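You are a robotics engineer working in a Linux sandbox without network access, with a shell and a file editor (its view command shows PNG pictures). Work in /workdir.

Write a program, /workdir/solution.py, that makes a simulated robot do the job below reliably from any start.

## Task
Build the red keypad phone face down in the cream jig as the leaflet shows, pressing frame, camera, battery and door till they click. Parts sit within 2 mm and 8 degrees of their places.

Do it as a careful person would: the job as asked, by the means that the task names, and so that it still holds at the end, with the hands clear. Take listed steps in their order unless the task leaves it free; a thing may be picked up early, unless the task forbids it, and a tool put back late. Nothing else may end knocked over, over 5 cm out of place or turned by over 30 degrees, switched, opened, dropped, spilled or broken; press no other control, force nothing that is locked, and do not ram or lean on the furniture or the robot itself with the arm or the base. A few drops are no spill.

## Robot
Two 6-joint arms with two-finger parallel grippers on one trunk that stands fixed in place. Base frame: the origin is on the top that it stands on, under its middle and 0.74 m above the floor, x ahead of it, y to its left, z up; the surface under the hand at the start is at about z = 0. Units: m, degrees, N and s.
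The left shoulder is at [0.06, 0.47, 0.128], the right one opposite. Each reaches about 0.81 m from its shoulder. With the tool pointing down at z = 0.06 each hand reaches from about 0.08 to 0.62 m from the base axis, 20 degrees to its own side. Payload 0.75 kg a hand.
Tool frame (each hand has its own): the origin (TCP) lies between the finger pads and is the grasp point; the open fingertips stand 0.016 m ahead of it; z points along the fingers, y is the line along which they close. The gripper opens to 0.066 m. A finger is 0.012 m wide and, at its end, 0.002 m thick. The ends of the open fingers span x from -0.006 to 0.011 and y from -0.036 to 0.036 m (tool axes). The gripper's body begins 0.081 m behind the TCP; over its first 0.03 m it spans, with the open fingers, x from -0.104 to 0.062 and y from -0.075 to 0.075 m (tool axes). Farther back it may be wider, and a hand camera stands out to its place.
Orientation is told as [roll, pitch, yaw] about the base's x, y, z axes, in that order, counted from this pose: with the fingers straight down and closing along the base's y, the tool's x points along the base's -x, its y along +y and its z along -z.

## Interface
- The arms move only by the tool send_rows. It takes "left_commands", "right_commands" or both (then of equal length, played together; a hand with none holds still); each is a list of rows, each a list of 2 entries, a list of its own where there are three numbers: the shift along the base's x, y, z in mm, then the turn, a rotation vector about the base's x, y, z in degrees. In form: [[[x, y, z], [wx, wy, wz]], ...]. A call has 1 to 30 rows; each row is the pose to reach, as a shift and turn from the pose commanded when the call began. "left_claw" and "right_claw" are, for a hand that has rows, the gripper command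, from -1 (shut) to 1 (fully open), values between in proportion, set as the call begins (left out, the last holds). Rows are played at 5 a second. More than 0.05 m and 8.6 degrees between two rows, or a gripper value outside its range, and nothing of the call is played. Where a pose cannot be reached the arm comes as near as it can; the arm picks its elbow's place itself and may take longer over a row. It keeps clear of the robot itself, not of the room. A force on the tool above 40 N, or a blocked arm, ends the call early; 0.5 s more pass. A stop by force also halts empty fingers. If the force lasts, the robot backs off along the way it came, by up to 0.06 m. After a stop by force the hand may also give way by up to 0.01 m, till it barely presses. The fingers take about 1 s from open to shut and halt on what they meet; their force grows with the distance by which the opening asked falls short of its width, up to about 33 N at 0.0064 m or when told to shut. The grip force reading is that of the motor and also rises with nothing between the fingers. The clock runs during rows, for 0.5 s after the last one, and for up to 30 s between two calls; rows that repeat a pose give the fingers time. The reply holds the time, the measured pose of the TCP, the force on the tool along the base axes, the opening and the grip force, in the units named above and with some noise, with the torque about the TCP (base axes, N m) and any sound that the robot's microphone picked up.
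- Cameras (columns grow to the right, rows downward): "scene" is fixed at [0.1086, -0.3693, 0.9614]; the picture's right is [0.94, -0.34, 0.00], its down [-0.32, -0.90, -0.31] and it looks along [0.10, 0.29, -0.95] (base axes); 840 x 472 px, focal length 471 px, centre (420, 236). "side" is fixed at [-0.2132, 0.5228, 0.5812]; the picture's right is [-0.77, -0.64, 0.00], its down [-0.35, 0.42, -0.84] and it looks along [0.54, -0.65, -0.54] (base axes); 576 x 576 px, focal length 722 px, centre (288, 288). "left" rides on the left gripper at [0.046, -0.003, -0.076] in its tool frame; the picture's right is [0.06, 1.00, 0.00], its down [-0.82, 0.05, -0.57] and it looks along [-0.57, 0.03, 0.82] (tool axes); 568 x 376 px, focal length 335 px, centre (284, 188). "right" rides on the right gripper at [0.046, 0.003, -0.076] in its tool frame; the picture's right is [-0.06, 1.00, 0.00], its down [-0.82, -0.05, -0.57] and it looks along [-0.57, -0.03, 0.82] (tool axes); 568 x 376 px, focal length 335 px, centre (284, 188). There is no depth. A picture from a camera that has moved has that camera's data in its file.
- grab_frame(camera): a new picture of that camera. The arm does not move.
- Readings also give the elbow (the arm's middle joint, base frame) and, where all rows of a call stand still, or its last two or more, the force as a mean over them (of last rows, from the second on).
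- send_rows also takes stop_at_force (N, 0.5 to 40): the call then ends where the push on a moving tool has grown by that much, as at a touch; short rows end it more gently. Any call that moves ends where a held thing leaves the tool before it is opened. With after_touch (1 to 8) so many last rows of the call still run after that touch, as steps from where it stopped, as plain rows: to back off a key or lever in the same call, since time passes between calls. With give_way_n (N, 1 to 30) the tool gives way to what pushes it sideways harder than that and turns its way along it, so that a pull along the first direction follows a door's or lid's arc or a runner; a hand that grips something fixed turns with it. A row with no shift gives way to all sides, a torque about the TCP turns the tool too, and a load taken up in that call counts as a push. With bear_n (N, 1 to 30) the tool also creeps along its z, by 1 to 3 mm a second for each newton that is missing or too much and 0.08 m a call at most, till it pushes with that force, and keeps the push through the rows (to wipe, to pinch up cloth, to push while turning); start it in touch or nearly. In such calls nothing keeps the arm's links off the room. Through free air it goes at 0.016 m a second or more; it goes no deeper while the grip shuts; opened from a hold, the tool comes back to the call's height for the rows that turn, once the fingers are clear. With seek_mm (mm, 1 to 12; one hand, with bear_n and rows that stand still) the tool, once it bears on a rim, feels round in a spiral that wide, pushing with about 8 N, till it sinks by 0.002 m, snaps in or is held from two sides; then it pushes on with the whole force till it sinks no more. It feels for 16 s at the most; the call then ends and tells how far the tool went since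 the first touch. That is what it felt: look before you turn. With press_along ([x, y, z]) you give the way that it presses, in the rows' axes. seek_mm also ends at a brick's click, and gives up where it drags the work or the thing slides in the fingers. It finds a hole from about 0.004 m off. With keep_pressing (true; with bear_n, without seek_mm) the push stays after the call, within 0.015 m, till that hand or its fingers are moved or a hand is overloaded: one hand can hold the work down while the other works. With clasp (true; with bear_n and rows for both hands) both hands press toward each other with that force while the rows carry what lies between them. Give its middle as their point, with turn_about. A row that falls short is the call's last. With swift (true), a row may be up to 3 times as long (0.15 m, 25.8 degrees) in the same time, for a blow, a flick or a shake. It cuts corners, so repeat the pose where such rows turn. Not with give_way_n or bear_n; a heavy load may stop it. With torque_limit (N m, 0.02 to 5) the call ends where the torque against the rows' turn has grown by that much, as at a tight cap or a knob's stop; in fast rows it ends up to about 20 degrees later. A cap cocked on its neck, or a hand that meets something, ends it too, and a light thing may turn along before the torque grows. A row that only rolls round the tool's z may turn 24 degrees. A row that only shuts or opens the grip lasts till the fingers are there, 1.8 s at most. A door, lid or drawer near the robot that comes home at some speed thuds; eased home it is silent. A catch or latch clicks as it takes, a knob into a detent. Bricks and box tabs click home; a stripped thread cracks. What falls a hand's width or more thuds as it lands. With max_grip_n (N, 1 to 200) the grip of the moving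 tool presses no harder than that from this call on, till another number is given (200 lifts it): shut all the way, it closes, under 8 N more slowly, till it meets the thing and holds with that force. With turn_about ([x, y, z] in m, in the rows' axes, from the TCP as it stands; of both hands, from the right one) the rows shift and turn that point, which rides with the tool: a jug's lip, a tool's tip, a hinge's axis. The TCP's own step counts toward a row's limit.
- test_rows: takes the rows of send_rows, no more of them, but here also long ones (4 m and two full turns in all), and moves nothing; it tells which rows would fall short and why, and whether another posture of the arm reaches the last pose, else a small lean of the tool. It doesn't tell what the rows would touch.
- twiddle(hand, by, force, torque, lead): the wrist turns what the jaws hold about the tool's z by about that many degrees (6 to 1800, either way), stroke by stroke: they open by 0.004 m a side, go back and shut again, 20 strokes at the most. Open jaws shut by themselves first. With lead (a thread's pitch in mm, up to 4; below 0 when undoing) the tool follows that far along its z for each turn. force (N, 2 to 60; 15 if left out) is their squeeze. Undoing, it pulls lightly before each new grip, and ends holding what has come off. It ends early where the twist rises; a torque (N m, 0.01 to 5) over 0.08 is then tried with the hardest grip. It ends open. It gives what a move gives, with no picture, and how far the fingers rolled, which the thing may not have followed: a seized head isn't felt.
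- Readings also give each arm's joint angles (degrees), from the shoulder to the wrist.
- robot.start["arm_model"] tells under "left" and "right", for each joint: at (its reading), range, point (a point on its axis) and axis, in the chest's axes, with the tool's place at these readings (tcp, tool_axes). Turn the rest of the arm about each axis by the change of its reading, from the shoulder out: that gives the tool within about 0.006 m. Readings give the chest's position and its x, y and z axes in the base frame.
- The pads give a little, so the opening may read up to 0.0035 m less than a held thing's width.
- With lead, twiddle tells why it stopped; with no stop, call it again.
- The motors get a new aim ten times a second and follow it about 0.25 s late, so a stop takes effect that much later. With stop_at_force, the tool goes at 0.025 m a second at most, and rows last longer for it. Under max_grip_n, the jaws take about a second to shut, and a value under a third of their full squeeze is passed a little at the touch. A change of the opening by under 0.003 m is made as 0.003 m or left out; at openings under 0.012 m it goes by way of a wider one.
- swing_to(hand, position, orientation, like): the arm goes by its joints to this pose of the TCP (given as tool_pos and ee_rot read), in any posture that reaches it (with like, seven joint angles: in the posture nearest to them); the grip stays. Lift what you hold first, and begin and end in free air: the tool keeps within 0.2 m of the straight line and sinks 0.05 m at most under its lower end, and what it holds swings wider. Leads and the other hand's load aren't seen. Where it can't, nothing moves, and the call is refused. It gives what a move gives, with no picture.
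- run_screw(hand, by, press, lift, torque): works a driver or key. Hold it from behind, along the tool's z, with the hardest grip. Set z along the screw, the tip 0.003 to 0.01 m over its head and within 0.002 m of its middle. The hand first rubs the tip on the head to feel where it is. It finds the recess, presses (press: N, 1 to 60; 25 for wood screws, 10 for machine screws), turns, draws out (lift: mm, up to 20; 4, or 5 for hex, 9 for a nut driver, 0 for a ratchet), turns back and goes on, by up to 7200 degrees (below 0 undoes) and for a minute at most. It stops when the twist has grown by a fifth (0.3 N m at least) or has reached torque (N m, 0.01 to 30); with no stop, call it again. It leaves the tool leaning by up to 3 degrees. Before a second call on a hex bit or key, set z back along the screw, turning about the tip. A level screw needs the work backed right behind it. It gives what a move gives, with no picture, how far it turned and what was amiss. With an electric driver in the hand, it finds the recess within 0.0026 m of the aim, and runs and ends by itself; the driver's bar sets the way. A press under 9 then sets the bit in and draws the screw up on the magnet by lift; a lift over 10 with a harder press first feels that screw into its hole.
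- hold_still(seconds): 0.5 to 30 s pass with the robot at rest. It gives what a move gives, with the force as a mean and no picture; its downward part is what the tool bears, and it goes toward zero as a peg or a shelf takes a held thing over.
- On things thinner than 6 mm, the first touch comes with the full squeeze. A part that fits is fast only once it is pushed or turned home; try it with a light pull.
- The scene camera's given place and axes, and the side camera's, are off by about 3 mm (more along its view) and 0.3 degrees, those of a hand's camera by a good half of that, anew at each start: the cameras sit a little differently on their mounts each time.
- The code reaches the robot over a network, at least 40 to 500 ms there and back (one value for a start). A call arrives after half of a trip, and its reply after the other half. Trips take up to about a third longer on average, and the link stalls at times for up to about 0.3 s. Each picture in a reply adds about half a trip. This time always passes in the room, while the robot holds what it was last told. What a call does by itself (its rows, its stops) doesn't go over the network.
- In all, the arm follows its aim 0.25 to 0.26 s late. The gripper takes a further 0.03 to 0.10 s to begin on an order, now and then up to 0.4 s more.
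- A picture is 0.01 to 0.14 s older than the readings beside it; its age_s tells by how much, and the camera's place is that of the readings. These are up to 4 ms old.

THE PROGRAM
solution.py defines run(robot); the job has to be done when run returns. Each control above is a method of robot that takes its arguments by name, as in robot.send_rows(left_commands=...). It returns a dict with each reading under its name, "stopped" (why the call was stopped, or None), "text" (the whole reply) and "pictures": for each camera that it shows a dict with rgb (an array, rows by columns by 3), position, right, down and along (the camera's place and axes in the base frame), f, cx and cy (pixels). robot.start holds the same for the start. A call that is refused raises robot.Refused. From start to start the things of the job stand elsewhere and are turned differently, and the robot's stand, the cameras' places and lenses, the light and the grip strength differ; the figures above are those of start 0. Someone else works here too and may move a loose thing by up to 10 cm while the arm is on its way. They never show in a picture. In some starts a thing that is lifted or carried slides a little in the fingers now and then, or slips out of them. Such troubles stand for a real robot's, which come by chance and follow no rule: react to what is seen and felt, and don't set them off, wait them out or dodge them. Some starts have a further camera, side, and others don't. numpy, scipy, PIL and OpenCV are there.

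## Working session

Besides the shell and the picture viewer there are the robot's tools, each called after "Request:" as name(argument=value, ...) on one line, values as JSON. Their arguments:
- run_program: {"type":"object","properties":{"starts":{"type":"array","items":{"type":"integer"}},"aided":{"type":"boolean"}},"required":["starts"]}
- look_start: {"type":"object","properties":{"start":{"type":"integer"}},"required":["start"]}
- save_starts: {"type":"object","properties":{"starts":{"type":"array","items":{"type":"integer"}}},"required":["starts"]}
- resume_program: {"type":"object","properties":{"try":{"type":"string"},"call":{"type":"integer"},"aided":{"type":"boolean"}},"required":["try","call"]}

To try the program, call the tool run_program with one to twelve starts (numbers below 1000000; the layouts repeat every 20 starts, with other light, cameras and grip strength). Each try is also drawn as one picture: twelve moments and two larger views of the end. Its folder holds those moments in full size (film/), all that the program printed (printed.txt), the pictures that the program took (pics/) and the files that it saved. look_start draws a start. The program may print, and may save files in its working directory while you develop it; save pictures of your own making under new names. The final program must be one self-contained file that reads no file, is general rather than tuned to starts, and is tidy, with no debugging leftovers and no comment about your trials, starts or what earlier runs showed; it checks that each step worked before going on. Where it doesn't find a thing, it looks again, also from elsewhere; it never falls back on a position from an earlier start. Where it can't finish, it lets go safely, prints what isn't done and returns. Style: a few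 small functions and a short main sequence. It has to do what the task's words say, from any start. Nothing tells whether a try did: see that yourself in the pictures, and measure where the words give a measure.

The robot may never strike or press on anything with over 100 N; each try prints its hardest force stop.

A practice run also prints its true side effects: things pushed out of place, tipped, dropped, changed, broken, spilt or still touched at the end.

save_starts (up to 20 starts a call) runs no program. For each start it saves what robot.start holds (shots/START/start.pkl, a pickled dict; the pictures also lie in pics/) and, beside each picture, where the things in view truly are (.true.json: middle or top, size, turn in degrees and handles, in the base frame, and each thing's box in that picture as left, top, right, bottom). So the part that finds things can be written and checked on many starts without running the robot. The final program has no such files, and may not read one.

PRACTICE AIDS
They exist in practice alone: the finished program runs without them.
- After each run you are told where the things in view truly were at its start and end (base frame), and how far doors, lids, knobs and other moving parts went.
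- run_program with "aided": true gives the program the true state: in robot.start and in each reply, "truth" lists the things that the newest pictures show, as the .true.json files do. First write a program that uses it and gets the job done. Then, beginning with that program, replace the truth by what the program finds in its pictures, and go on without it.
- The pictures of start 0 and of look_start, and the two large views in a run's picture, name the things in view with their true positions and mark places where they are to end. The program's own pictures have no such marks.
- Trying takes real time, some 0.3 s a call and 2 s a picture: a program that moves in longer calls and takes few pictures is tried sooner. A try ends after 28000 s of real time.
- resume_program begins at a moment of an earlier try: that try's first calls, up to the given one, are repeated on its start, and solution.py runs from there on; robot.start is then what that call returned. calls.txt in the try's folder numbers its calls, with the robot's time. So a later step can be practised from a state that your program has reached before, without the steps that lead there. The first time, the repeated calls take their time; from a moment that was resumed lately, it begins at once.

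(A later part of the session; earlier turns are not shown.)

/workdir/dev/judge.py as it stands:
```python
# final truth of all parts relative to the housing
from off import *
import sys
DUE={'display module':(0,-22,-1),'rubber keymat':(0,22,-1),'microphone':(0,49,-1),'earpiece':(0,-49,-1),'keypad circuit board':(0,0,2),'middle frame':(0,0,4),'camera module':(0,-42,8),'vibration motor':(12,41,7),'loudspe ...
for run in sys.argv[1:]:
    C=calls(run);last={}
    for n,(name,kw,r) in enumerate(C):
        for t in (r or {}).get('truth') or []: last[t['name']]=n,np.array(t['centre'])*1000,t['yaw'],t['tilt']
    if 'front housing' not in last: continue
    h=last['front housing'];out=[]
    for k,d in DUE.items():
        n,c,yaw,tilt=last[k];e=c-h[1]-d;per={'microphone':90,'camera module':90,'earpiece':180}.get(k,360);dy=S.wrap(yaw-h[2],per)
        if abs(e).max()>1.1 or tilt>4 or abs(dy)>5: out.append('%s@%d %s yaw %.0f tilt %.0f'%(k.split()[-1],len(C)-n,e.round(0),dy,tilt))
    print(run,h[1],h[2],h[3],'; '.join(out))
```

```bash
cd /workdir; cat src/c_parts.py
```

```text
# ---------------------------------------------------------------- the kit
# A thing's origin is the middle of its underside (the jig's: of its top); x points to the phone's top end.

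REST, TABLE, JIG_TOP = 16, 0, 12


class Thing:
    def __init__(self, name, size, colour, edges, period=360):
        """The colour is that of its spots; the period is the turn after which it looks the same."""
        self.name, self.size, self.colour, self.period = name, np.array(size, float), colour, period
        self.edges, self.long = np.vstack(edges), size[0] > 20
        self.marks = self.edges if self.long else np.vstack(edges[1:])    # edges that show against any ground
        grid = itertools.product((-1, 0, 1), (-1, 1) if size[0] > 100 else (-1, -.45, .45, 1), [1])
        self.spots = np.array(list(grid)) * self.size * ((.38, .38, 1) if size[1] > 20 else (.11, .11, 1))
        self.base, self.fitted, self.offset = None, False, np.eye(4)      # the offset is its pose on its seat
        self.pose = self.first = None    # where it was last seen, and where it was first taken from
        self.looks = 0                   # how often it was looked for
        self.post = None                 # its place on the small parts' rest
        self.hides = ()                  # the loose parts that it covers

    @property
    def built(self):
        """Its pose on the jig."""
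        return self.base.built @ self.seat @ self.offset if self.base else np.eye(4)

    def corners(self, T):
        return carry(T, np.array(list(itertools.product((-.5, .5), (-.5, .5), (0, 1)))) * self.size)

    def propped(self, T):
        """Whether at T it lies on its own post."""
        return T[2, 3] > REST - 2.5 and (self.first is None or norm(gap(T, self.first)[:2]) < 4)

    def match(self, view, near, radius, sweep=360):
        return search(view, self.edges, near, radius, min(sweep, self.period), self.spots, self.colour)

    def goes(self, base, seat, rim, tips, top, grip=9, click=0):
        """Its seat on another thing, and the height over it at which all is clear of the seat's rim and
        catches; how high on it the fingertips hold it, and how hard; how high its middle is, where they
        press it; and how far it stands proud till it is clicked in."""
        self.base, self.seat, self.rim, self.click = base, flat(*seat), rim, click
        self.tips, self.top, self.grip = tips, top, grip
        return self


def board_outline(z=1):
    corners = [(-44, -21.4), (47.5, -21.4), (47.5, -16), (53, -16), (53, 16), (47.5, 16), (47.5, 21.4),
               (-44, 21.4), (-44, 16), (-53, 16), (-53, -16), (-44, -16)]
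    return [line((*a, z), (*b, z), (1, -1, .45), 0) for a, b in zip(corners, corners[1:] + corners[:1])]


def kit():
    """The jig, and the parts in the leaflet's order."""
    three, gold_edge = (-1, 0, 1), (-1, -.8, -.2)
    pale, gold, yellow = (.6, .61, .59), (.5, .42, .22), (.65, .55, .14)
    jig = Thing("jig", (146, 70, 4), None, [
        panel(0, 0, 0, 146, 70, (-1, -.6, -.3), 5.2),
        *(disc(67.5 * i, 29 * j, 1, 2.85, (1, 0, -1), count=12) for i in (-1, 1) for j in (-1, 1))], 180)
    housing = Thing("front housing", (112, 48, 5), (.3, .11, .1), [
        panel(0, 0, 4.2, 111.8, 47.9, FROM_RED, 5.5, 1.5), panel(21.9, 0, 2.2, 37.9, 30.9, TO_RED),
        *(panel(7.7 * i - 37.6, 11.35 * j + .15, 2.2, 6.25, 10, TO_RED, 1.5) for i in range(5) for j in three)])
    display = Thing("display", (41, 34, 2.7), pale, [
        panel(0, 0, 2.8, 41, 34, DARKER, 1.5, .3), line((-19, -9, 2.8), (-9, -9, 2.8), (0, .5, 1)),
        line((-7.85, -8, 2.8), (-7.85, 8, 2.8), (0, .5, 1)), line((-9, 9, 2.8), (-19, 9, 2.8), (0, .5, 1))])
    keymat = Thing("keymat", (40, 36.2, 2.7), pale, [
        panel(0, 0, 2.5, 40.2, 36.3, DARKER, 2), disc(14.65, 0, 2.95, 5, (1, 1, .5)),
        *(disc(7.7 * i - 15.65, 11.35 * j, 3.05, 1.3, LIGHTER, count=6) for i in range(4) for j in three)])
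    microphone = Thing("microphone", (8, 8, 3), gold, [
        panel(0, 0, 2.85, 8, 8, FROM_BLUE, 1.2, .55), disc(0, 0, 3.2, 2.2, (-1, -.2, 1))], 90)
    earpiece = Thing("earpiece", (7, 12, 3), gold, [
        panel(0, 0, 2.7, 7, 12, (1, .7, .3), 1.2, .45), panel(0, 0, 3.2, 4.7, 8.35, gold_edge, .3)], 180)
    board = Thing("circuit board", (106, 42.8, 2.4), (.25, .37, .28), [
        *board_outline(), panel(22.2, 0, 2.4, 28.15, 38.25, DARKER), panel(-19, 0, 1.9, 14, 16, (0, 1, 0), foot=1),
        panel(-49.5, 0, 2.6, 6.05, 8.1, DARKER)])
    frame = Thing("middle frame", (112, 48, 7), (.17, .17, .18), [
        panel(0, 0, 6.05, 111.8, 47.7, LIGHTER, 5.5, .3), panel(0, 0, 7.5, 29.7, 19.7, DARKER, 2),
        *(panel(3 * i - 5, 2.53 * j, 6.25, 3.3, 1.5, gold_edge, .3) for i in (-1, 1) for j in three),
        *(disc(26.4, 9.45 + 3.5 * j, 9.3, 1, gold_edge, count=4) for j in three)])
    camera = Thing("camera", (9, 9, 5), (.17, .21, .35), [
        panel(0, 0, 3.9, 9, 9, (.6, 1, -.5), .8, .5), disc(0, 0, 6, 1.76, (1, .7, -1.7), count=24)], 90)
    motor = Thing("vibration motor", (10, 10, 3), yellow, [
        disc(0, 0, 2.85, 4.93, (-.5, -.8, -1), count=20), disc(0, 0, 3.2, 3.32, (-.2, 0, 1))], 0)
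    speaker = Thing("loudspeaker", (17.8, 17.8, 4.5), pale, [
        disc(0, 0, 3.5, 8.95, (1, .7, .3), .75, 28), disc(0, 0, 4.6, 6, DARKER, count=24)], 0)
    sim = Thing("SIM card", (25, 15, .8), yellow, [
        panel(0, 0, .8, 25, 15, FROM_GOLD, 2.9, 0), panel(-8.56, 0, .8, 5, 13, FROM_BLUE)])
    battery = Thing("battery", (53, 34, 4.6), pale, [
        panel(-2.35, 0, 4.5, 48.45, 34, DARKER), line((26.5, -16, 4.5), (26.5, 3, 4.5), (1, .6, 0), 0),
        *(panel(25, 9.5 + 3.5 * j, 5, 3.25, 2.35, gold_edge, .4) for j in three)])
    door = Thing("battery door", (112, 48, 8), (.48, .21, .19), [
        panel(0, 0, 7.25, 111.45, 47.45, FROM_RED, 5.5, -.3), disc(42, 0, 8.4, 5, (0, -1, -1)),
        disc(42, 0, 8.4, 3.65, LIGHTER), *(panel(3 * i - 46.33, -8.9, 8.1, 1.4, 12, TO_RED, .3) for i in range(5))])
    for part, post in ((earpiece, (-50, -82)), (microphone, (0, -82)), (camera, (50, -82)), (speaker, (-50, -8)),
                       (motor, (5, -8)), (sim, (55, -8)), (battery, (0, 70))):
        part.post = flat(*post)
    board.hides, door.hides = (display, keymat, microphone), (motor, speaker)
    return jig, [
        housing.goes(jig, (0, 0, 0), rim=4, tips=.3, top=4.2, grip=14),
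        display.goes(housing, (22, 0, 1.85), rim=2.9, tips=-.9, top=3.3),
        keymat.goes(housing, (-22, 0, 1.75), rim=3, tips=-.6, top=3.5, grip=6),
        microphone.goes(housing, (-49, 0, 1.7), rim=3, tips=-.9, top=3.5),
        earpiece.goes(housing, (49, 0, 1.7), rim=3, tips=-.9, top=3.5),
        board.goes(housing, (0, 0, 5.9), rim=2, tips=-1.1, top=1),
        frame.goes(housing, (0, 0, 4), rim=7, tips=1.8, top=6, grip=16, click=1),
        camera.goes(frame, (42, 0, 6), rim=3, tips=-.9, top=6, click=2),
        motor.goes(frame, (-41, 12, 6), rim=3, tips=-.7, top=3),
        speaker.goes(frame, (-41, -9, 6), rim=3, tips=-.5, top=4.6),
        sim.goes(frame, (0, 0, 5.9), rim=2.2, tips=-1.1, top=.6, grip=5),
        battery.goes(frame, (0, 0, 7.4), rim=7, tips=-.6, top=4.6, grip=14, click=1.2),
        door.goes(frame, (0, 0, 6), rim=7, tips=1.5, top=7.5, grip=14, click=2)]
```

```bash
cd /workdir; cat src/d_arm.py
```

```text
# ---------------------------------------------------------------- an arm
# The hand's origin lies between the ends of the fingers.  With the fingers straight down its z is up,
# they close along its y, and its camera rides on the -x side.

HAND = pose((3.4, 0, 16), np.diag([-1., 1, -1]))
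JOINTS = [0, 1, 3, 4, 5, 6]
OPEN, CRUISE, TOE = 66, 42, 4.85
SPRINGS = np.array([43, 265, 227, 10.4, 37, 10.4]) * RAD    # N m a degree
# How far the command lies from a joint that turns down (row 0) or up (row 1), for its load.
PLAY = np.array([[-.36, -1.65, -1.15, -.1, -.15, -.25], [.38, -.3, -.05, .1, .15, .25]])
BLADE = np.array([(-TOE, -.1, 0), (TOE, -.1, 0), (30, 6.9, 69), (-TOE, 2, 0), (-14.5, 22.9, 48)])
KNUCKLE = np.array([(-16, 9, 46), (-16, 60, 46), (33, 6, 66), (33, 60, 66)])
BULK = np.array([(x, y, z) for x, w, z in ((0, 38, 0), (-62, 75, 97), (107, 75, 97)) for y in (-w, w)])


def finger(points, opening, side):
    return (points + (0, opening / 2, 0)) * (1, side, 1)


def finger_edges(opening):
    rows = []
    for side in (1, -1):
        toe, heel, root, corner, ridge = finger(BLADE, opening, side)
        for a, b, count in ((toe, heel, 10), (heel, .7 * root + .3 * heel, 20), (.6 * ridge + .4 * corner, corner, 14)):
            rows.append(line(*(a, b)[::side], LIGHTER, count=count)[1:-1])
    return np.vstack(rows)


def lowest(T, opening=0):
    """The height of the fingertips' lowest corner, for a hand at T."""
    return T[2, 3] - TOE * abs(T[2, 0]) - opening / 2 * abs(T[2, 1])


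def cruising(T):
    """A pose of the hand, raised till the open fingers clear all that lies about."""
    return raised(T, max(0, CRUISE - lowest(T, OPEN)))


class Arm:
    """Joint angles are as the motors read them.  error holds what the six joints, the camera's mount
    (shift and turn) and the lean of the arm's foot are off by."""

    def __init__(self, robot, side):
        self.robot, self.side, self.sign = robot, side, 1 if side == "left" else -1
        model, chest = robot.start["arm_model"][side], np.array(robot.start["chest position"])
        self.q = self.home = np.array(model["at"])[JOINTS]
        self.limits = np.array(model["range"])[JOINTS].T
        self.points = 1000 * (np.array(model["point"])[JOINTS] + chest)
        self.axes = np.array(model["axis"])[JOINTS]
        self.axes /= norm(self.axes)[:, None]
        turn = Rotation.from_matrix(np.transpose(model["tool_axes"])).as_matrix()
        self.end = pose(1000 * (model["tcp"] + chest), turn) @ HAND
        self.mount = inv(self.end) @ camera_pose(robot.start["pictures"][side])
        self.error, self.play, self.pitches, self.clicks = np.zeros(14), PLAY.copy(), [], 0
        self.read(robot.start)
        self.command = self.q + self.play.mean(0) * self.load(self.q)

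    def chain(self, q):
        """The hand's pose at these joint angles, and its shift and turn for a degree of each."""
        T, points, axes = np.eye(4), [], []
        for point, axis, angle in zip(self.points, self.axes, q - self.home):
            points.append(carry(T, point))
            axes.append(T[:3, :3] @ axis)
            turn = cv2.Rodrigues(axis * angle * RAD)[0]
            T = T @ pose(point - turn @ point, turn)
        T = T @ self.end
        return T, np.c_[np.cross(axes, T[:3, 3] - points) * RAD, axes].T

    def invert(self, T, q):
        for _ in range(30):
            now, J = self.chain(q)
            miss = gap(T, now)
            if abs(miss).max() < .002:
                break
            step = np.linalg.solve(J.T @ J + .003 * np.eye(6), J.T @ miss)
            q = np.clip(q + step * min(1, 20 / abs(step).max()), *self.limits)
        return q

    def foot(self, error):
        return nudge((*self.points[0], *error[12:], 0)) @ pose(-self.points[0])

    def hand_at(self, q, error=None):
        error = self.error if error is None else error
        return self.foot(error) @ self.chain(q + error[:6])[0]

    def camera_at(self, q, error):
        return self.hand_at(q, error) @ self.mount @ nudge(error[6:12])

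    @property
    def hand(self):
        return self.hand_at(self.q)

    def bearing(self, place):
        return np.arctan2(*(place[:2] - self.points[0, :2])[::-1]) / RAD

    def joints(self, T):
        """The joint angles for a pose of the hand, or None where it is out of easy reach."""
        bearing, T = self.bearing(T[:3, 3]), inv(self.foot(self.error)) @ T
        q = self.invert(T, np.array([-self.sign * bearing, 10, 90, 0, 80, self.sign * wrap(heading(T) - bearing)]))
        fits = norm(gap(T, self.chain(q)[0])) < .1 and 25 < q[2] < 160 and 15 < q[4] < 121 and abs(q[5]) < 165
        return q - self.error[:6] if fits else None

    def intrusion(self, T):
        """How far a hand at T reaches toward the pole in the robot's middle, its own shoulder and the leaflet."""
        points, wrist = carry(T, np.vstack([BULK, (BULK[2:] + BULK[[3, 5, 2, 4]]) / 2])), carry(T, (0, 0, 70))
        across = abs(wrap(heading(T) - self.bearing(wrist), 180))
        return (3 * max(0, np.max(70 - norm(points[:, :2])))
                + 3 * max(0, 150 + .38 * across - norm(wrist[:2] - self.points[0, :2]))
                + max(0, np.max(points[:, 0] - 440 - .45 * points[:, 2])) / 2)

    def load(self, q):
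        upper = self.points[2] - self.points[1]
        elbow = 306 * np.sin(np.arctan2(norm(upper[:2]), upper[2]) + (q[1] - self.home[1]) * RAD)
        reach = norm(self.hand_at(q)[:2, 3] - self.points[0, :2])
        return np.array([1, max(reach, 200) / 400, np.clip((reach - elbow) / 300, .6, 1.1), 1, 1, 1])

    def read(self, reply):
        self.reply, key = reply, self.side + "_"
        turn = Rotation.from_euler("xyz", reply[key + "ee_rot"], degrees=True).as_matrix() @ HAND[:3, :3]
        T = pose(1000 * np.array(reply[key + "tool_pos"]), turn) @ HAND
        q = np.array(reply[key + "joint angles"])[JOINTS]
        now, J = self.chain(q)
        self.q = q + np.linalg.solve(J.T @ J + np.eye(6), J.T @ gap(T, now))
        self.opening = 1000 * reply[key + "gripper_width"]
        self.clicks += any("heard" in line and ("snap" in line or "click" in line) for line in reply["text"].split("\n"))

    def send(self, path, opening=None, **options):
        """Plays hand poses, as the motors would read them."""
        if opening is not None:
            options[self.side + "_claw"] = float(np.clip(2 * opening / OPEN - 1, -1, 1))
        for first in range(0, len(path), 30):
            part, start = path[first:first + 30], self.chain(self.command)[0] @ inv(HAND)
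            rows = [gap(T @ inv(HAND), start).reshape(2, 3).tolist() for T in part]
            self.read(self.robot.send_rows(**{self.side + "_commands": rows}, **options))
            if self.reply["stopped"]:
                self.command = self.q
                raise Setback(self.reply["stopped"])
            self.command = self.invert(part[-1], self.q)

    def leg(self, start, end, pace):
        """Poses between two sets of joint angles, eased at both ends and never sagging below the line."""
        low, high = self.chain(start)[0][2, 3], self.chain(end)[0][2, 3]
        for count in itertools.count(1):
            shares = np.cumsum(np.minimum(np.minimum(np.arange(count) + 1, count - np.arange(count)), 2.5))
            path = [self.chain(start)[0]]
            for share in shares / shares[-1]:
                T = self.chain(start + share * (end - start))[0]
                path.append(raised(T, max(0, low + share * (high - low) - T[2, 3])))
            steps = np.array([gap(a, b) for a, b in zip(path, path[1:])])
            if norm(steps[:, :3]).max() < pace and norm(steps[:, 3:]).max() < 8:
                return path[1:]

    def drive(self, *waypoints, pace=40, rest=0, opening=None):
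        """Goes through sets of joint angles, leading each joint by what friction and weight hold it back."""
        path, q, command, self.pitches = [], self.q, self.command, []
        for goal in waypoints:
            lead = np.where(goal > q, self.play[1], self.play[0]) * self.load(goal)
            aim = np.where(abs(goal - q) > .012, goal + lead, command)
            path += self.leg(command, aim, pace)
            q, command = goal, aim
        self.send(path + path[-1:] * rest, opening)

    def travel(self, goal, opening=None):
        """Up, over and down to a pose of the hand."""
        ends = [self.hand, goal]
        if norm(gap(*ends)[:2]) > 15 or norm(gap(*ends)[3:]) > 10:
            ends = [cruising(T) for T in ends if lowest(T, OPEN) < CRUISE - 5] + [goal]
        else:
            ends = [goal]
        if self.joints(goal) is None:
            raise Trouble("a place is out of the %s arm's reach" % self.side)
        self.drive(*(q for q in map(self.joints, ends) if q is not None), rest=1, opening=opening)
        if norm(gap(self.hand, goal)[:2]) > 9 or norm(gap(self.hand, goal)[3:]) > 5:
            self.anchor()

    def near(self, goal, length, within, height, sag=0):
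        """Whether the ends of a thing of that length in the hand are so near to where they should be."""
        x, y, z, *turn = gap(self.hand, goal)
        x, y = abs(carry(flat(yaw=-heading(goal)), (x, y, 0))[:2])
        beside = max(x, y + length / 2 * RAD * abs(turn[2]))
        return beside < within and -height - sag < z < height and np.abs(turn).max() < 1.2

    def settle(self, goal, length, within, height, sag=0, tries=24):
        """Works the hand near to a pose.

        The motors' aim scatters whenever it changes, most when the hand is told to turn.  So the hand is
        turned first, and then shifted by short pushes, between which friction holds the joints."""
        for attempt in range(tries):
            if self.near(goal, length, within, height, sag):
                return True
            miss = abs(gap(self.hand, goal))
            if attempt > 2 and miss.max() > 9:
                raise Setback("the arm does not follow")
            skew = length / 2 * RAD * miss[5]
            if not self.pitches or skew > .8 * within or miss[3:].max() > 1 or miss[:3].max() > 5:
                self.turn(goal)
            else:
                self.push(goal[:3, 3], within - skew, height)
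        return False

    def turn(self, goal):
        aim = self.invert(inv(self.foot(self.error)) @ goal, self.q + self.error[:6]) - self.error[:6]
        play = self.play * self.load(aim)
        hold = aim + play.mean(0)
        lead = np.where(abs(aim - self.q) > .25, aim + np.where(aim > self.q, play[1], play[0]), hold)
        lead[5] = aim[5] + np.sign(aim - self.q)[5] * .7
        self.send(self.leg(self.command, lead, 8) + [self.chain(hold)[0]] * 4)
        self.pitches = [hold[1] + hold[2] + self.q[4]]

    def push(self, place, within, height):
        """One push toward a place, with the hand's commanded turn, and so its pitch, kept as it is."""
        q, play, pitch = self.q, (self.play * self.load(self.q))[:, :3], np.mean(self.pitches[-4:])
        J, miss = self.chain(q)[1][:3], place - self.hand[:3, 3]
        slack = pitch - q[4] - np.sum((q[:3] + play.mean(0))[1:])
        waist, wrist = np.linalg.solve(J[:2, [0, 4]], miss[:2])
        if abs(miss[2]) < .8 * height and abs(slack - wrist) < .35:
            step, share = np.array([waist, 0, 0]), np.array([0, .6, .4])
            hold = q[:3] + step + play.mean(0) + share * (slack - wrist)
            pulse = hold - share * .2 * np.sign(wrist) * (abs(wrist) * 3.8 > .6 * within)
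        else:
            step = np.linalg.solve(J[:, :3] - np.outer(J[:, 4], (0, 1, 1)), miss - slack * J[:, 4])
            hold = q[:3] + step + play.mean(0)
            pulse = hold - (0, 0, .25 * np.sign(step[1]))
        needed, way = abs(step) > (.09 * within, .03, .1), np.int32(step > 0)
        pulse = np.where(needed, q[:3] + step + play[way, range(3)], pulse)
        turn, kept = self.chain(self.command)[0][:3, :3], self.pitches
        self.send([pose(self.chain(np.r_[a, q[3], pitch - a[1] - a[2], q[5]])[0][:3, 3], turn)
                   for a in (pulse, pulse, hold, hold)])
        short = step - (self.q - q)[:3]
        stuck = short * step > .75 * step ** 2
        self.play[way, range(3)] += needed * np.clip(.35 * short + .04 * np.sign(short) * stuck, -.08, .08)
        self.play = np.clip(self.play, PLAY - .25, PLAY + .25)
        self.pitches = kept + [hold[1] + hold[2] + self.q[4] + .12 * np.tanh(2.5 * np.sum((pulse - hold)[1:]))]

    def bear(self, q, force, rows=6):
        """Winds up the joints' springs so that the fingertips, at these joint angles, exert that force."""
        wound = self.chain(q + self.error[:6])[1][:3].T @ force / RAD / 1000 / SPRINGS
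        play = self.play * self.load(q)
        aim = q + wound + play.mean(0) + np.tanh(wound / .05) * (play[1] - play[0]) / 2
        start = self.command
        self.send([self.chain(start + share * (aim - start))[0] for share in np.arange(1, rows + 1) / rows])

    def drag(self, way, sink):
        """Draws what the fingertips bear on along a way, by a growing pull, till it is there or sinks so far."""
        start, unit, pull, done = self.hand, way / (norm(way) + 1e-9), .25, 0
        for _ in range(12 + int(norm(way) / 2)):
            ahead = unit * np.clip(norm(way) - done, 0, 2.5)
            self.bear(self.invert(flat(*ahead) @ self.chain(self.q)[0], self.q), (*pull * unit, -3), rows=2)
            gone = gap(self.hand, start)
            pull, done = pull + .25 * (gone[:2] @ unit < done + 1), gone[:2] @ unit
            if done > norm(way) + 1 or gone[2] < -sink or pull > 2.8:
                break

    def lift(self, by=22, opening=None):
        self.drive(self.invert(raised(self.chain(self.q)[0], by), self.q), pace=10, rest=1, opening=opening)

    def fingers(self, opening, **options):
        self.send([self.chain(self.command)[0]], opening, **options)

    def look(self):
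        view = View(self.robot.grab_frame(camera=self.side)["pictures"][self.side])
        view.pose = self.camera_at(self.q, self.error)
        hidden = [carry(self.hand, finger(body, self.opening, side)) for body in (BLADE, KNUCKLE) for side in (1, -1)]
        view.bare = view.without()
        return view.without(*hidden)

    def vantage(self, place, distance, yaw=0, pitch=0, roll=0):
        """The hand's pose from which its camera looks at a place; yaw counts from the arm's bearing."""
        turn = Rotation.from_euler("xyz", (roll, pitch, self.bearing(place) + yaw), degrees=True).as_matrix()
        return pose(place, turn) @ pose(-carry(self.mount, (0, 0, distance)))

    def anchor(self):
        """Sets the robot's command, which it alters at a stop or near its own body, to the one kept here,
        or failing that to where the arm stands."""
        for self.command in (self.command, self.q + self.play.mean(0) * self.load(self.q), self.q):
            T = self.chain(self.command)[0]
            with contextlib.suppress(self.robot.Refused):
                return self.read(self.robot.swing_to(
                    hand=self.side, position=((T @ inv(HAND))[:3, 3] / 1000).tolist(),
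                    like=list(self.reply[self.side + "_joint angles"]),
                    orientation=Rotation.from_matrix(T[:3, :3]).as_euler("xyz", degrees=True).tolist()))

    def park(self):
        """Draws back beside its own shoulder."""
        self.travel(flat(250, 390 * self.sign, 190, -20 * self.sign), OPEN)
        self.anchor()
```

```bash
cd /workdir; cat src/e_task.py
```

```text
# ---------------------------------------------------------------- finding things

MIDDLE = flat(290, -40, 0, -90)
SPOTS = [flat(x, y) for x in (140, 270, 400) for y in range(-380, 300, 150)]
JIG_VIEWS = [(180, 0, 0, 0), (150, 60, 0, 0), (150, -60, 0, 0), (220, 0, -22, 0), (170, 0, 0, 25),
             (170, 0, 0, -25), (150, 0, 22, 0), (140, 125, 5, 0), (140, -125, 5, 0), (135, 0, 0, 0)]


def level(T, z=None):
    return flat(T[0, 3], T[1, 3], T[2, 3] if z is None else z, heading(T))


def calibrate(arm, jig):
    """Learns the arm's and its camera's errors, and the jig's pose, from views of the jig and the fingers.
    Tells whether the jig was seen well enough."""
    angles, jigs, tips = [], [], []
    spread = np.r_[[4] * 6, [2] * 3, [.25] * 3, .5, .5, 8, 8, .3, .02, .02, 2]
    arm.jig = jig.pose

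    def predict(x):
        return [inv(arm.camera_at(q, x[:14])) @ jig.pose @ nudge(x[14:]) for q in angles] + \
               [inv(arm.mount @ nudge(x[6:12]))] * len(tips)

    for rank, stance in enumerate(JIG_VIEWS):
        goal = arm.vantage(arm.jig[:3, 3], *stance)
        if arm.joints(goal) is None or arm.intrusion(goal) or rank > 3 and not jigs:
            continue
        arm.travel(goal, OPEN)
        view = arm.look()
        tries = []
        for tilt in itertools.product((0, -4, 4), repeat=2):
            _, guess = search(view, jig.edges, arm.jig @ nudge((0, 0, 0, *tilt, 0)), 50, 24)
            tries.append(Sighting(view, jig.edges, guess, (9, 9, 9, 5, 5, 5), (9, 7, 5, 4, 3, 2, 1.5, 1.5)))
            if tries[-1].score > .85:
                break
        best = max(tries, key=lambda s: s.score)
        if best.score > .7 and best.shown > .4:
            angles.append(arm.q)
            jigs.append(best)
        tip = Sighting(view.bare, finger_edges(arm.opening), arm.hand, (3, 3, 3, .4, .4, .4), (12, 8, 5, 3, 2, 1.5))
        tips += [tip] if tip.score > .7 else []
        if jigs:
            x = adjust(jigs + tips, predict, spread)
            arm.error, arm.jig = x[:14], jig.pose @ nudge(x[14:])
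    return len(jigs) >= 4


class Bench:
    """The two arms, the jig and the parts."""

    def __init__(self, robot):
        self.robot, self.arms, self.busy = robot, [Arm(robot, "left"), Arm(robot, "right")], None
        self.jig, self.parts = kit()
        self.held = self.taken = None    # the pose of a part in the hand, and the hand's when it took it
        self.missed = False              # whether the last grip failed

    def use(self, arm):
        """Lets one arm work at a time."""
        if self.busy not in (None, arm):
            self.busy.park()
        self.busy = arm
        return arm

    def overview(self):
        self.use(None)
        return View(self.robot.grab_frame(camera="scene")["pictures"]["scene"])

    def survey(self):
        """Gives the jig and the parts a first place from the scene camera."""
        for arm in self.arms:
            arm.park()
        view = self.overview()
        small = [part for part in self.parts if part.post is not None]
        score, rest = search(view, np.vstack([moved(p.edges, p.post) for p in small]), raised(MIDDLE, REST), 340)
        for part in small if score > .2 else []:
            part.pose = rest @ part.post
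            view = view.without(part.corners(part.pose))
        for thing in [self.jig] + sorted(self.parts, key=lambda p: -p.size[0]):
            if thing.post is None:
                score, T = spot(view, thing, MIDDLE, 340)
                if score > .3:
                    thing.pose, view = T, view.without(thing.corners(T))

    def find_jig(self):
        for lead in self.leads(self.jig):
            self.jig.pose = level(lead, JIG_TOP)
            if all(calibrate(self.use(arm), self.jig) for arm in self.arms[::-1]):
                return
        raise Trouble("the jig is not to be found")

    def nearest(self, T):
        return sorted(self.arms, key=lambda arm: norm(arm.points[0, :2] - T[:2, 3]))

    def view_of(self, T, distance, stances, arms=None):
        """A hand's view of a place, from the first stance that is in reach and clear of the room."""
        options = []
        for arm, (rank, stance) in itertools.product(arms or self.nearest(T)[:1], enumerate(stances)):
            goal = cruising(arm.vantage(T[:3, 3], distance, *stance))
            if arm.joints(goal) is not None:
                options.append((arm.intrusion(goal) + rank, arm, goal))
        if not options:
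            return None
        _, arm, goal = min(options, key=lambda option: option[0])
        self.use(arm).travel(goal, OPEN)
        return arm.look()

    def leads(self, part):
        """Poses at which a part may lie: where it was last seen, then the best of ever more views."""
        if part.pose is not None:
            yield part.pose
        known = [p.pose for p in self.parts[::-1] if p.pose is not None and not p.fitted and p.size[0] < 30]
        around = part.pose if part.pose is not None else known[0] if known else MIDDLE
        for place in [around, None] + sorted(SPOTS, key=lambda T: norm(gap(T, around)[:2])):
            if place is None:
                view, place, radius = self.overview(), MIDDLE, 340
            else:
                view, radius = self.view_of(place, 240, [(0, 25), (0, 10), (0, -5), (40, 10), (-40, 10)]), 170
            for least in (.25, .3) if view else ():
                score, T = spot(view, part, flat(*place[:2, 3], 0, heading(around)), radius)
                if score > least:
                    yield T
                view = view.without(part.corners(T))

    def ground(self, part, points):
        """The height of what is known to lie at these points, but for the part itself."""
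        jig, others = (self.busy or self.arms[0]).jig, [p for p in self.parts if p is not part and not p.fitted]
        phone = self.parts[0].size + 8 * bool(part.click)
        boxes = [(jig, self.jig.size, JIG_TOP), (jig, phone, (jig @ part.built)[2, 3] + part.rim)]
        boxes += [(p.pose, p.size, p.pose[2, 3] + p.size[2]) for p in others if p.pose is not None]
        boxes += [(p.first, .7 * p.size, p.first[2, 3]) for p in self.parts if p.first is not None]
        return np.max([top * np.all(abs(carry(inv(T), points)[:, :2]) < size[:2] / 2 + 1, 1)
                       for T, size, top in boxes], 0)

    def grip_point(self, part, T):
        """Where along a part at T, and how high on it, the fingertips have the most room."""
        if part.propped(T):
            return 0, part.tips
        options = []
        for x in np.array([0, -.15, .15, -.3, .3]) * part.size[0] * (part.size[0] > 30):
            points = carry(T, [(x + dx, side * (part.size[1] / 2 + 3), 0) for dx in (-5, 5) for side in (-1, 1)])
            tips = max(part.tips, np.max(self.ground(part, points) - points[:, 2]))
            options.append((tips + abs(x) / 15, x, min(tips, 4, max(part.tips, part.size[2] - 1.8))))
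        return min(options)[1:]

    def grasp(self, part, T, favoured=None):
        """The best arm for a part at T and its hand's pose on the part, or twice None.

        A hand that leans outward keeps the elbow bent, where the arm is steadier."""
        seat, (x, tips), options = self.jig.pose @ part.built, self.grip_point(part, T), [(np.inf, None, None)]
        for arm, turn, lean in itertools.product(self.arms, (0, 180), range(-21, 22, 3)):
            hold = flat(x, 0, tips + TOE * abs(lean) * RAD, turn) @ nudge((0, 0, 0, 0, lean, 0))
            qs = [arm.joints(raised(end @ hold, 25)) for end in (T, seat)]
            if all(q is not None and q[2] > 30 for q in qs):
                strain = 200 / qs[0][2] + 500 / qs[1][2] + sum(abs(q[5]) / 40 + max(0, q[2] - 130) / 10 for q in qs)
                strain += .25 * abs(lean) + 2 * max(0, abs(lean) - 15) + arm.intrusion(T @ hold)
                options.append((strain - 20 * (arm is favoured), arm, hold))
        return min(options, key=lambda option: option[0])[1:]

    def examine(self, part, lead):
        """Looks at a lead from the side and from above.  Tells whether the two views agree on the part."""
        arm, hold = self.grasp(part, lead)
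        if not arm:
            return False
        yaw = wrap(heading(lead @ hold) - arm.bearing(lead[:3, 3]))
        stances = [(yaw + k * np.sign(yaw), 0) for k in (-70, 70, -45, 45)] + [(0, -15), (0, 20, 30), (0, 20, -30)]
        first = self.view_of(lead, 135, stances[part.looks % 7:] + stances[:part.looks % 7], [arm])
        part.looks += 1
        one = first and recognise(first, part, lead)
        if not one:
            return False
        part.pose = level(one.pose)
        other, hold = self.grasp(part, part.pose, arm)
        if other is not arm:
            return False
        above = raised(part.pose @ hold, max(18, CRUISE - 4 - part.pose[2, 3] - hold[2, 3]))
        arm.travel(above, min(OPEN, part.size[1] + 16))
        arm.anchor()
        second = arm.look()
        two = recognise(second, part, one.pose)
        if not two:
            return False
        T, score = triangulate(part, [first, second], [one, two])
        sure = score >= (.6 if part.long else .5)
        askew = norm(T[2, :2]) > 4 * RAD and norm(T[2, :2] * part.size[:2]) > 1.2
        part.pose = level(two.pose) if not sure else T if askew else level(T)
        return sure

    def locate(self, part):
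        """Finds a part, and ends with the open hand over it."""
        for lead in self.leads(part):
            for _ in range(3):
                part.pose = lead
                if self.examine(part, lead):
                    return
                if part.pose is lead:
                    break
                lead = part.pose
        raise Trouble("the %s is not to be found" % part.name)

    def pick(self, part):
        """Grips a part and lifts it.  Beside one that lies on something, the fingertips first feel for that."""
        self.locate(part)
        if self.missed and not part.propped(part.pose):
            self.shove(part)
            self.locate(part)
        arm, self.missed = self.busy, True
        for T in (part.pose, level(part.pose)):
            other, hold = self.grasp(part, T, arm)
            if other is arm:
                break
        else:
            raise Setback("it lies out of this hand's reach")
        goal = T @ hold
        if not part.propped(T):
            arm.fingers(part.size[1] + 7)
            arm.settle(goal @ flat(z=part.size[2] + 1 - hold[2, 3]), part.size[0], .8, 1)
        if part.propped(T) or self.grip_point(part, T)[1] > .5:
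            arm.settle(goal, part.size[0], .8, .45, tries=24 if part.propped(T) else 8)
        else:
            arm.bear(arm.joints(goal), (0, 0, -2))
            arm.bear(arm.q, (0, 0, -.7), rows=3)
        if local_gap(arm.hand, part.pose)[2] > part.size[2] + .5 or norm(gap(arm.hand, goal)[:2]) > 3:
            raise Setback("the fingers do not get round it")
        for grip in (part.grip, part.grip + 4):
            if arm.opening > part.size[1] + .5:
                arm.fingers(0, max_grip_n=grip)
        self.held, self.taken = inv(arm.hand) @ part.pose, arm.hand
        if not self.holds(part):
            raise Setback("the fingers missed it")
        self.held, self.missed = pose(self.held[:3, 3] * (1, 0, 1), squared(self.held)), False
        part.first = part.pose if part.first is None else part.first
        arm.lift(12)
        if not self.holds(part):
            raise Setback("it slipped")

    def touch(self, part, T, margin):
        """Sets the shut fingertips lightly on the middle of a part at T.  Gives the hand's pose for that."""
        arm = self.busy
        arm.fingers(0)
        goal = pose(carry(T, (0, 0, part.top)), arm.hand[:3, :3])
        goal = raised(goal, min(TOE, part.size[0] / 4) * abs(goal[2, 0]))
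        arm.travel(raised(goal, 9 + margin))
        arm.settle(raised(goal, 3.5 + margin), 0, .8, 1.2)
        arm.bear(arm.joints(goal), (0, 0, -3))
        return goal

    def shove(self, part):
        """Draws a part that the fingers cannot get at toward free ground."""
        arm, room = self.busy, np.vstack([part.corners(part.pose @ flat(y=y)) for y in (-6, 0, 6)])
        shifts = [flat(*carry(flat(yaw=yaw), (20, 0, 0))) for yaw in range(0, 360, 30)]
        shift = min(shifts, key=lambda T: self.ground(part, np.vstack([carry(T, room), carry(T @ T, room)])).sum()
                    + norm(gap(T @ part.pose, arm.jig)[:2]) / 4)
        self.touch(part, part.pose, 2)
        arm.drag(shift[:2, 3], REST)
        arm.bear(arm.q, (0, 0, 0))
        arm.lift()
        part.pose = level(shift @ part.pose)

    def holds(self, part):
        return self.held is not None and -3 < self.busy.opening - part.size[1] < .5

    def seat(self, view, part):
        """A part's seat, from what a view shows of the jig and of the large parts that are in it."""
        arm, fitted = self.busy, [p for p in self.parts if p.fitted]
        jig, spread, seen = arm.jig, (.7, .7, .4, .2, .2, .25), {}
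        for rank, thing in enumerate([self.jig] + fitted):
            if thing.long:
                free = view.without(*(p.corners(jig @ p.built) for p in fitted[rank:]))
                sighting = Sighting(free, thing.edges, jig @ thing.built, spread, (6, 4, 3, 2, 1.5, 1.5)[2 * bool(rank):])
                if not rank or sighting.shown > .1 and sighting.score > .6:
                    seen[thing], jig = sighting, jig if rank else sighting.pose
        offsets = {thing: thing.offset for thing in seen if thing.base}

        def predict(x):
            for (thing, offset), (dx, dy, yaw) in zip(offsets.items(), x[6:].reshape(-1, 3)):
                thing.offset = offset @ flat(dx, dy, 0, yaw)
            return [inv(view.pose) @ arm.jig @ nudge(x) @ thing.built for thing in seen]

        slack = np.repeat([.25 if thing.base is self.jig else .15 for thing in offsets], 3)
        x = adjust(seen.values(), predict, np.r_[spread, slack])
        return view.pose @ predict(x)[0] @ part.base.built @ part.seat

    def over(self, part, seat):
        """The hand's pose that holds a part, as level as the arm can, just clear of its seat's rim."""
        for tilt in sorted(range(-20, 21), key=abs):
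            T = seat @ nudge((0, 0, 0, 0, tilt, 0)) @ inv(self.held)
            T = raised(T, part.rim + max(part.size[0] / 2 * abs(tilt) * RAD, seat[2, 3] - lowest(T)))
            q = self.busy.joints(raised(T, 10))
            if q is not None and q[2] > 30:
                return T
        raise Trouble("the %s cannot be held over its seat" % part.name)

    def aim(self, part):
        """From one picture: the hand's pose for letting go of a part, as that now sits in the fingers."""
        arm = self.busy
        view = arm.look()
        seen = in_hand(view, part, arm.hand @ self.held)
        if seen.score < .35:
            raise Setback("it is not to be seen between the fingers")
        self.held = inv(arm.hand) @ seen.pose
        return self.over(part, self.seat(view.without(part.corners(seen.pose)), part))

    def place(self, part):
        """Brings a part over its seat, by as many looks as it takes, and lets it in."""
        arm, length = self.busy, part.size[0] * bool(part.period)
        arm.travel(raised(self.over(part, arm.jig @ part.base.built @ part.seat), 10))
        goal = self.aim(part)
        arm.settle(raised(goal, 3), length, 1, 1.5)
        for _ in range(8):
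            arm.settle(goal, length, .3, 1, sag=4, tries=12)
            goal = self.aim(part)
            if arm.clicks or arm.near(goal, length, .4, 1.3, sag=4):
                part.pose, self.held = level(arm.hand @ self.held), None
                arm.fingers(part.size[1] + 5)
                return arm.lift()
        raise Setback("the hand does not come to rest over the seat")

    def inspect(self, part):
        """Looks at a part's seat with the hand upright.  Gives the seat, and how far the part lies off it."""
        arm = self.busy
        seat = arm.jig @ part.base.built @ part.seat
        stances = [flat(*carry(seat, (0, 0, 27)), heading(arm.hand)) @ nudge((0, 0, 0, 0, lean, 0))
                   for lean in sorted(range(-15, 16, 3), key=abs)]
        goal = next((T for T in stances if (q := arm.joints(T)) is not None and q[2] > 35), arm.hand)
        if norm(gap(goal, arm.hand)[:3]) > 8 or norm(gap(goal, arm.hand)[3:]) > 2:
            arm.travel(goal)
        arm.fingers(OPEN)
        view = arm.look()
        seat = self.seat(view.without(part.corners(seat)), part)
        due = raised(seat, 0 if arm.clicks else part.click)
        guesses = due, part.match(view, due, 8, 16)[1]
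        seen = max((Sighting(view, part.edges, T, (2, 2, .5, 1.5, 1.5, 4), (6, 4, 3, 2, 1.5)) for T in guesses),
                   key=lambda sighting: merit(view, part, sighting))
        if merit(view, part, seen) < .35:
            return seat, np.inf
        miss = abs(local_gap(seen.pose, due))
        part.pose, part.offset = level(seen.pose), level(inv(seat) @ seen.pose, 0)
        return seat, max(miss[0], miss[1] + part.size[0] / 2 * RAD * miss[5] * bool(part.period), miss[2] - 1.2)

    def press(self, part, seat, astray):
        """Presses on a part with the shut fingertips, till it clicks if it should, and tells how high it stands.
        One that lies astray is first drawn to its seat under a light touch."""
        arm, clicks = self.busy, self.busy.clicks
        goal = self.touch(part, seat @ part.offset, 2 * astray)
        if astray:
            arm.drag(gap(seat, seat @ part.offset)[:2], 1.2)
        q = arm.q if astray else arm.joints(goal)
        for force in range(8, 32, 4):
            if not part.click or arm.clicks > clicks or gap(arm.hand, goal)[2] > part.click + 1.2:
                break
            arm.bear(q, (0, 0, -force))
        height = gap(arm.hand, goal)[2]
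        arm.bear(arm.q, (0, 0, 0))
        arm.lift()
        return height

    def home(self, part):
        """Works a part that lies on or close to its seat into it.  Tells whether it clicked, or else is right in."""
        arm = self.busy
        seat, miss = self.inspect(part)
        astray = miss > (1.5 if part.click else .9)
        for allowed in (1.4, 1.4, 1.6, 1.6, 2, 2):
            if miss > 4.5 and not arm.clicks:
                break
            height = self.press(part, seat, astray and not arm.clicks)
            seat, miss = self.inspect(part)
            if arm.clicks if part.click else not astray and miss + max(height, 0) < allowed:
                return True
            astray = not astray
        return False

    def put_back(self):
        """Sets what the hand holds down where it was taken."""
        arm = self.busy
        arm.travel(raised(self.taken, 8))
        arm.settle(raised(self.taken, 1), 0, 1, 1, tries=8)
        self.held = None
        arm.fingers(arm.opening + 8)
        arm.lift()

    def recover(self, part):
        """Gets the hand clear after a setback, and notes where a part that left it should be."""
        arm = self.busy
        if self.held is not None and ("left the tool" in (arm.reply["stopped"] or "") or not self.holds(part)):
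            part.pose, self.held = level(arm.hand @ self.held, min(REST, arm.hand[2, 3])), None
            arm.fingers(min(OPEN, max(arm.opening, part.size[1]) + 6))
        arm.lift(max(3, CRUISE + 10 - arm.hand[2, 3]))
        arm.anchor()

    def fit(self, part):
        """Picks a part, places it, presses it home and checks it; after a setback, goes on from how things stand.
        A part that was fitted before is only looked at, if it still lies right."""
        placed, failed = part.fitted, False
        for arm in self.arms:
            arm.clicks = 0
        for attempt in range(12):
            try:
                if failed and self.busy:
                    self.recover(part)
                    placed = self.held is None and norm(gap(part.pose, self.busy.jig @ part.built)[:2]) < 5
                if part.fitted and self.inspect(part)[1] < 1.4:
                    return
                part.fitted = failed = False
                if self.held is not None and attempt % 3 == 2:
                    self.put_back()
                if not placed:
                    if self.held is None:
                        self.pick(part)
                    self.place(part)
                if self.home(part):
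                    part.fitted = True
                    return
                placed, part.offset = False, np.eye(4)
            except (Setback, self.robot.Refused) as setback:
                print("Setback with the %s: %s" % (part.name, setback))
                failed = True
        raise Trouble("the %s does not go in" % part.name)

    def leave(self):
        """Lets go of what is held and takes the hand out of the way."""
        if self.held is not None:
            self.put_back()
        self.use(None)


def squared(held):
    """The turn of a thing in the hand once the flat fingers have set its sides true."""
    side = np.array([0, np.sign(held[1, 1]), 0])
    along = held[:3, 0] * (1, 0, 1) / norm(held[::2, 0][:2])
    return np.c_[along, side, np.cross(along, side)]


def spot(view, thing, near, radius):
    """The best match of a thing in a wide view, on a rest or on the table."""
    return max((thing.match(view, level(near, z), radius) for z in (REST, TABLE)), key=lambda match: match[0])


def merit(view, part, seen):
    """How well a sighting bears out a part's edges and its colour."""
    spots, shown = view.pixels(carry(seen.seen, part.spots)), min(1, seen.shown / (.5 if part.size[0] > 100 else .8))
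    return seen.score * shown * likeness(view, spots[None], part.colour).mean()


def recognise(view, part, near):
    """The best sighting of a part close to a pose, level or leaning, or None."""
    def attempt(T, reach, turn, tilt, doubt):
        guess = part.match(view, T, reach, turn)[1]
        seen = Sighting(view, part.edges, guess, (3, 3, 2 + tilt / 2, tilt, tilt, 4), (6, 4, 3, 2, 1.5, 1.5))
        return max(best, (merit(view, part, seen) - doubt, seen), key=lambda pair: pair[0])

    best = -1, None
    best = attempt(near, 15, 30, 1, 0)
    for z in (near[2, 3], REST, TABLE, 8, 24):
        if best[0] < .85:
            best = attempt(level(near, z), 45, 360, 1, .05)
    for step, reach, turn in ((24, 25, 360), (12, 10, 24)):
        around = level(near) if turn == 360 else best[1].pose
        for tilt in itertools.product((-step, 0, step), repeat=2):
            if best[0] < .8:
                best = attempt(around @ nudge((0, 0, 0, *tilt, 0)), reach, turn, 6, .05)
    return best[1] if best[0] >= .5 else None


def triangulate(part, views, sightings):
    """A part's pose as the second of two views has it, and the worse view's merit for that.
    The first view may be a little displaced, as the arm is not quite where it reads."""
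    T = sightings[1].pose

    def predict(x):
        return inv(views[0].pose) @ flat(*x[6:]) @ T @ nudge(x), inv(views[1].pose) @ T @ nudge(x)

    for _ in range(2):
        x = adjust(sightings, predict, (20, 20, 20, 5, 5, 10, .6, .6, .6))
        poses = [view.pose @ seen for view, seen in zip(views, predict(x))]
        sightings = [Sighting(view, part.edges, guess, (.5, .5, .5, 1, 1, 1)) for view, guess in zip(views, poses)]
        T = poses[1]
    agree = norm(x[6:]) < 3.5 and all(norm(gap(seen.pose, guess)[:3]) < 1.2 for seen, guess in zip(sightings, poses))
    return T, agree * min(merit(view, part, seen) for view, seen in zip(views, sightings))


def in_hand(view, part, guess):
    """A part's sighting between the fingers, where it may have slid along them or swung."""
    seen = Sighting(view, part.marks, guess, (1.5, .15, .3, .4, 1.5 if part.long else .2, .4), (6, 4, 3, 2, 1.5, 1.5))
    if seen.score < .8:
        spread, tilts = ((2, .2, 1.2, .5, 3, .6), range(-12, 13, 4)) if part.long else ((2, .2, .3, .4, .2, .4), [0])
        slid = max((Sighting(view, part.marks, guess @ nudge((x, 0, 0, 0, tilt, 0)), spread)
                    for x in range(-8, 9, 2) for tilt in tilts), key=lambda sighting: sighting.score)
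        if slid.score > seen.score + .15:
            return slid
    return seen


def run(robot):
    bench, troubles = Bench(robot), (Trouble, Setback, robot.Refused)
    try:
        bench.survey()
        bench.find_jig()
        for part in bench.parts:
            for step in (*part.hides, part):
                bench.fit(step)
        print("The phone is built.")
    except troubles as trouble:
        print("Stopped: %s.  Not fitted: %s." % (trouble, ", ".join(p.name for p in bench.parts if not p.fitted)))
    with contextlib.suppress(*troubles):
        bench.leave()
```

```bash
cd /workdir; ls dev runs | head -150; cat dev/mk.py dev/x2.py dev/y1.py dev/ed.py; cat sum.sh dev/sum.sh 2>/dev/null
```

```text
dev:
D.pkl
Ts.pkl
a.png
b.png
base0.py
base1.py
cal.pkl
calcam.py
door_views.pkl
ed.py
f1.py
f2.py
gba.pkl
gba.py
hooks.py
hous.pkl
judge.py
k1.py
kin.py
lg.sh
lg2.sh
lg3.sh
lib.py
m1.py
m2.py
m3.py
m4.py
m5.py
m6.py
mk.py
mont.py
n1.py
n2.py
n3.py
n4.py
n5.py
n6.py
n7.py
o1.py
o2.py
o3.py
o4.py
o5.py
o6.py
o7.py
o8.py
o9.py
off.py
p1.py
p2.py
q1.py
q10.py
q11.py
q12.py
q13.py
q14.py
q15.py
q16.py
q17.py
q2.py
q3.py
q4.py
q5.py
q6.py
q7.py
q8.py
q9.py
r1.py
r10.py
r11.py
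r12.py
r2.py
r3.py
r4.py
r5.py
r6.py
r7.py
r8.py
r9.py
s1.py
sheet.py
sheet0.png
sheet1.png
sheet2.png
sheet3.png
stats.py
sum.sh
t1.py
t2.py
t3.py
t4.py
t5.py
t6.py
t7.py
t8.py
t9.py
top.py
tops.png
u1.py
u2.py
u3.py
u4.py
u5.py
u6.py
u7.py
u8.py
u9.py
v1.py
v2.py
v3.py
v4.py
v5.py
v6.py
vis.py
x1.py
x10.py
x11.py
x2.py
x3.py
x4.py
x5.py
x6.py
x7.py
x8.py
x9.py
y1.py

runs:
002_start3
003_start0
004_start0
005_start0
006_start0
006_start5
007_start0
008_start0
009_start0
010_start0
011_start0
012_start0
013_start0
014_start0
015_start0
016_start0
017_start0
018_start0
019_start0
020_start0
021_start0
import sys,lib
s=lib.build()
if sys.argv[1:]!=['final']:
    s+=open('/workdir/dev/hooks.py').read()+(open(sys.argv[1]).read() if sys.argv[1:] else '')
open('/workdir/solution.py','w').write(s);compile(s,'s','exec');print(len(s.split('\n')),'lines')
VERB = 1
_cal = calibrate
after(Bench, 'survey', lambda r, n0, s: print('survey', [p.name for p in s.parts if p.pose is None]))
# deliberate drops during the carry
VERB=1
RNG=np.random.default_rng(); DROPPED=set(); SHARE=.6
_place=Bench.place
def place(s,p):
    if p.name in DROPPED or RNG.uniform()>SHARE: DROPPED.add(p.name); return _place(s,p)
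    DROPPED.add(p.name); arm=s.busy
    goal=raised(s.over(p, arm.jig @ p.base.built @ p.seat), 10)
    a,b=[arm.joints(raised(T,max(0,CRUISE-T[2,3]))) for T in (arm.hand,goal)]
    f=RNG.uniform(.05,1); L=norm(gap(arm.hand,goal)[:2])
    arm.drive(a,a+f*(b-a)); H=arm.hand
    arm.fingers(min(OPEN,arm.opening+5))
    arm.drive(a+min(1,f+RNG.uniform(10,40)/L)*(b-a)); arm.look()
    print('DROP #%d'%SPY.n,p.name,'f %.2f'%f,p6(H@s.held)[[0,1,2,5]],'true',tr(p.name))
    raise Setback('dropped on purpose')
Bench.place=place
_fit=Bench.fit
def fit(s,p):
    try: _fit(s,p)
    except Trouble as t:
        print('TROUBLE',t)
        if not p.long or p.name in('display','keymat','SIM card','battery'): p.fitted=True; p.offset=np.eye(4); s.held=None
        else: raise
Bench.fit=fit
after(Bench,'examine',lambda r,n0,s,p,lead: r or print('   examine failed #%d'%SPY.n,p6(lead)[[0,1,2,5]],'true',tr(p.name)))
after(Bench,'shove',lambda r,n0,s,p: print(' shoved #%d'%SPY.n,p6(p.pose)[[0,1,2,5]]))
_locate=Bench.locate
def locate(s,p):
    global N0
    N0=SPY.n; return _locate(s,p)
Bench.locate=locate
_ex=Bench.examine
def examine(s,p,lead):
    if SPY.n-N0>70: raise Trouble('looked too long for the '+p.name)
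    return _ex(s,p,lead)
Bench.examine=examine
def sub(path, old, new, count=1):
    path='/workdir/'+path
    s=open(path).read(); assert old in s, (path, old); open(path,'w').write(s.replace(old,new,count))
def between(path, a, b, new):
    path='/workdir/'+path
    s=open(path).read(); i=s.index(a); j=s.index(b,i) if b else len(s); open(path,'w').write(s[:i]+new+s[j:])
#!/bin/bash
python judge.py $(cd ../runs; ls -d $1*) | cut -c1-170; for r in ../runs/$1*; do echo "$(basename $r): $(grep -E "Setback|Stopped|built|REFUSED|Trace|Error" $r/printed.txt | sed 's/Setback with the //; s/stopped in row.*the held thing left.*/SLIP/; s/Not fitted.*//' | cut -c1-70 | uniq -c | sed 's/^ *//' | tr '\n' '|')"; done
```

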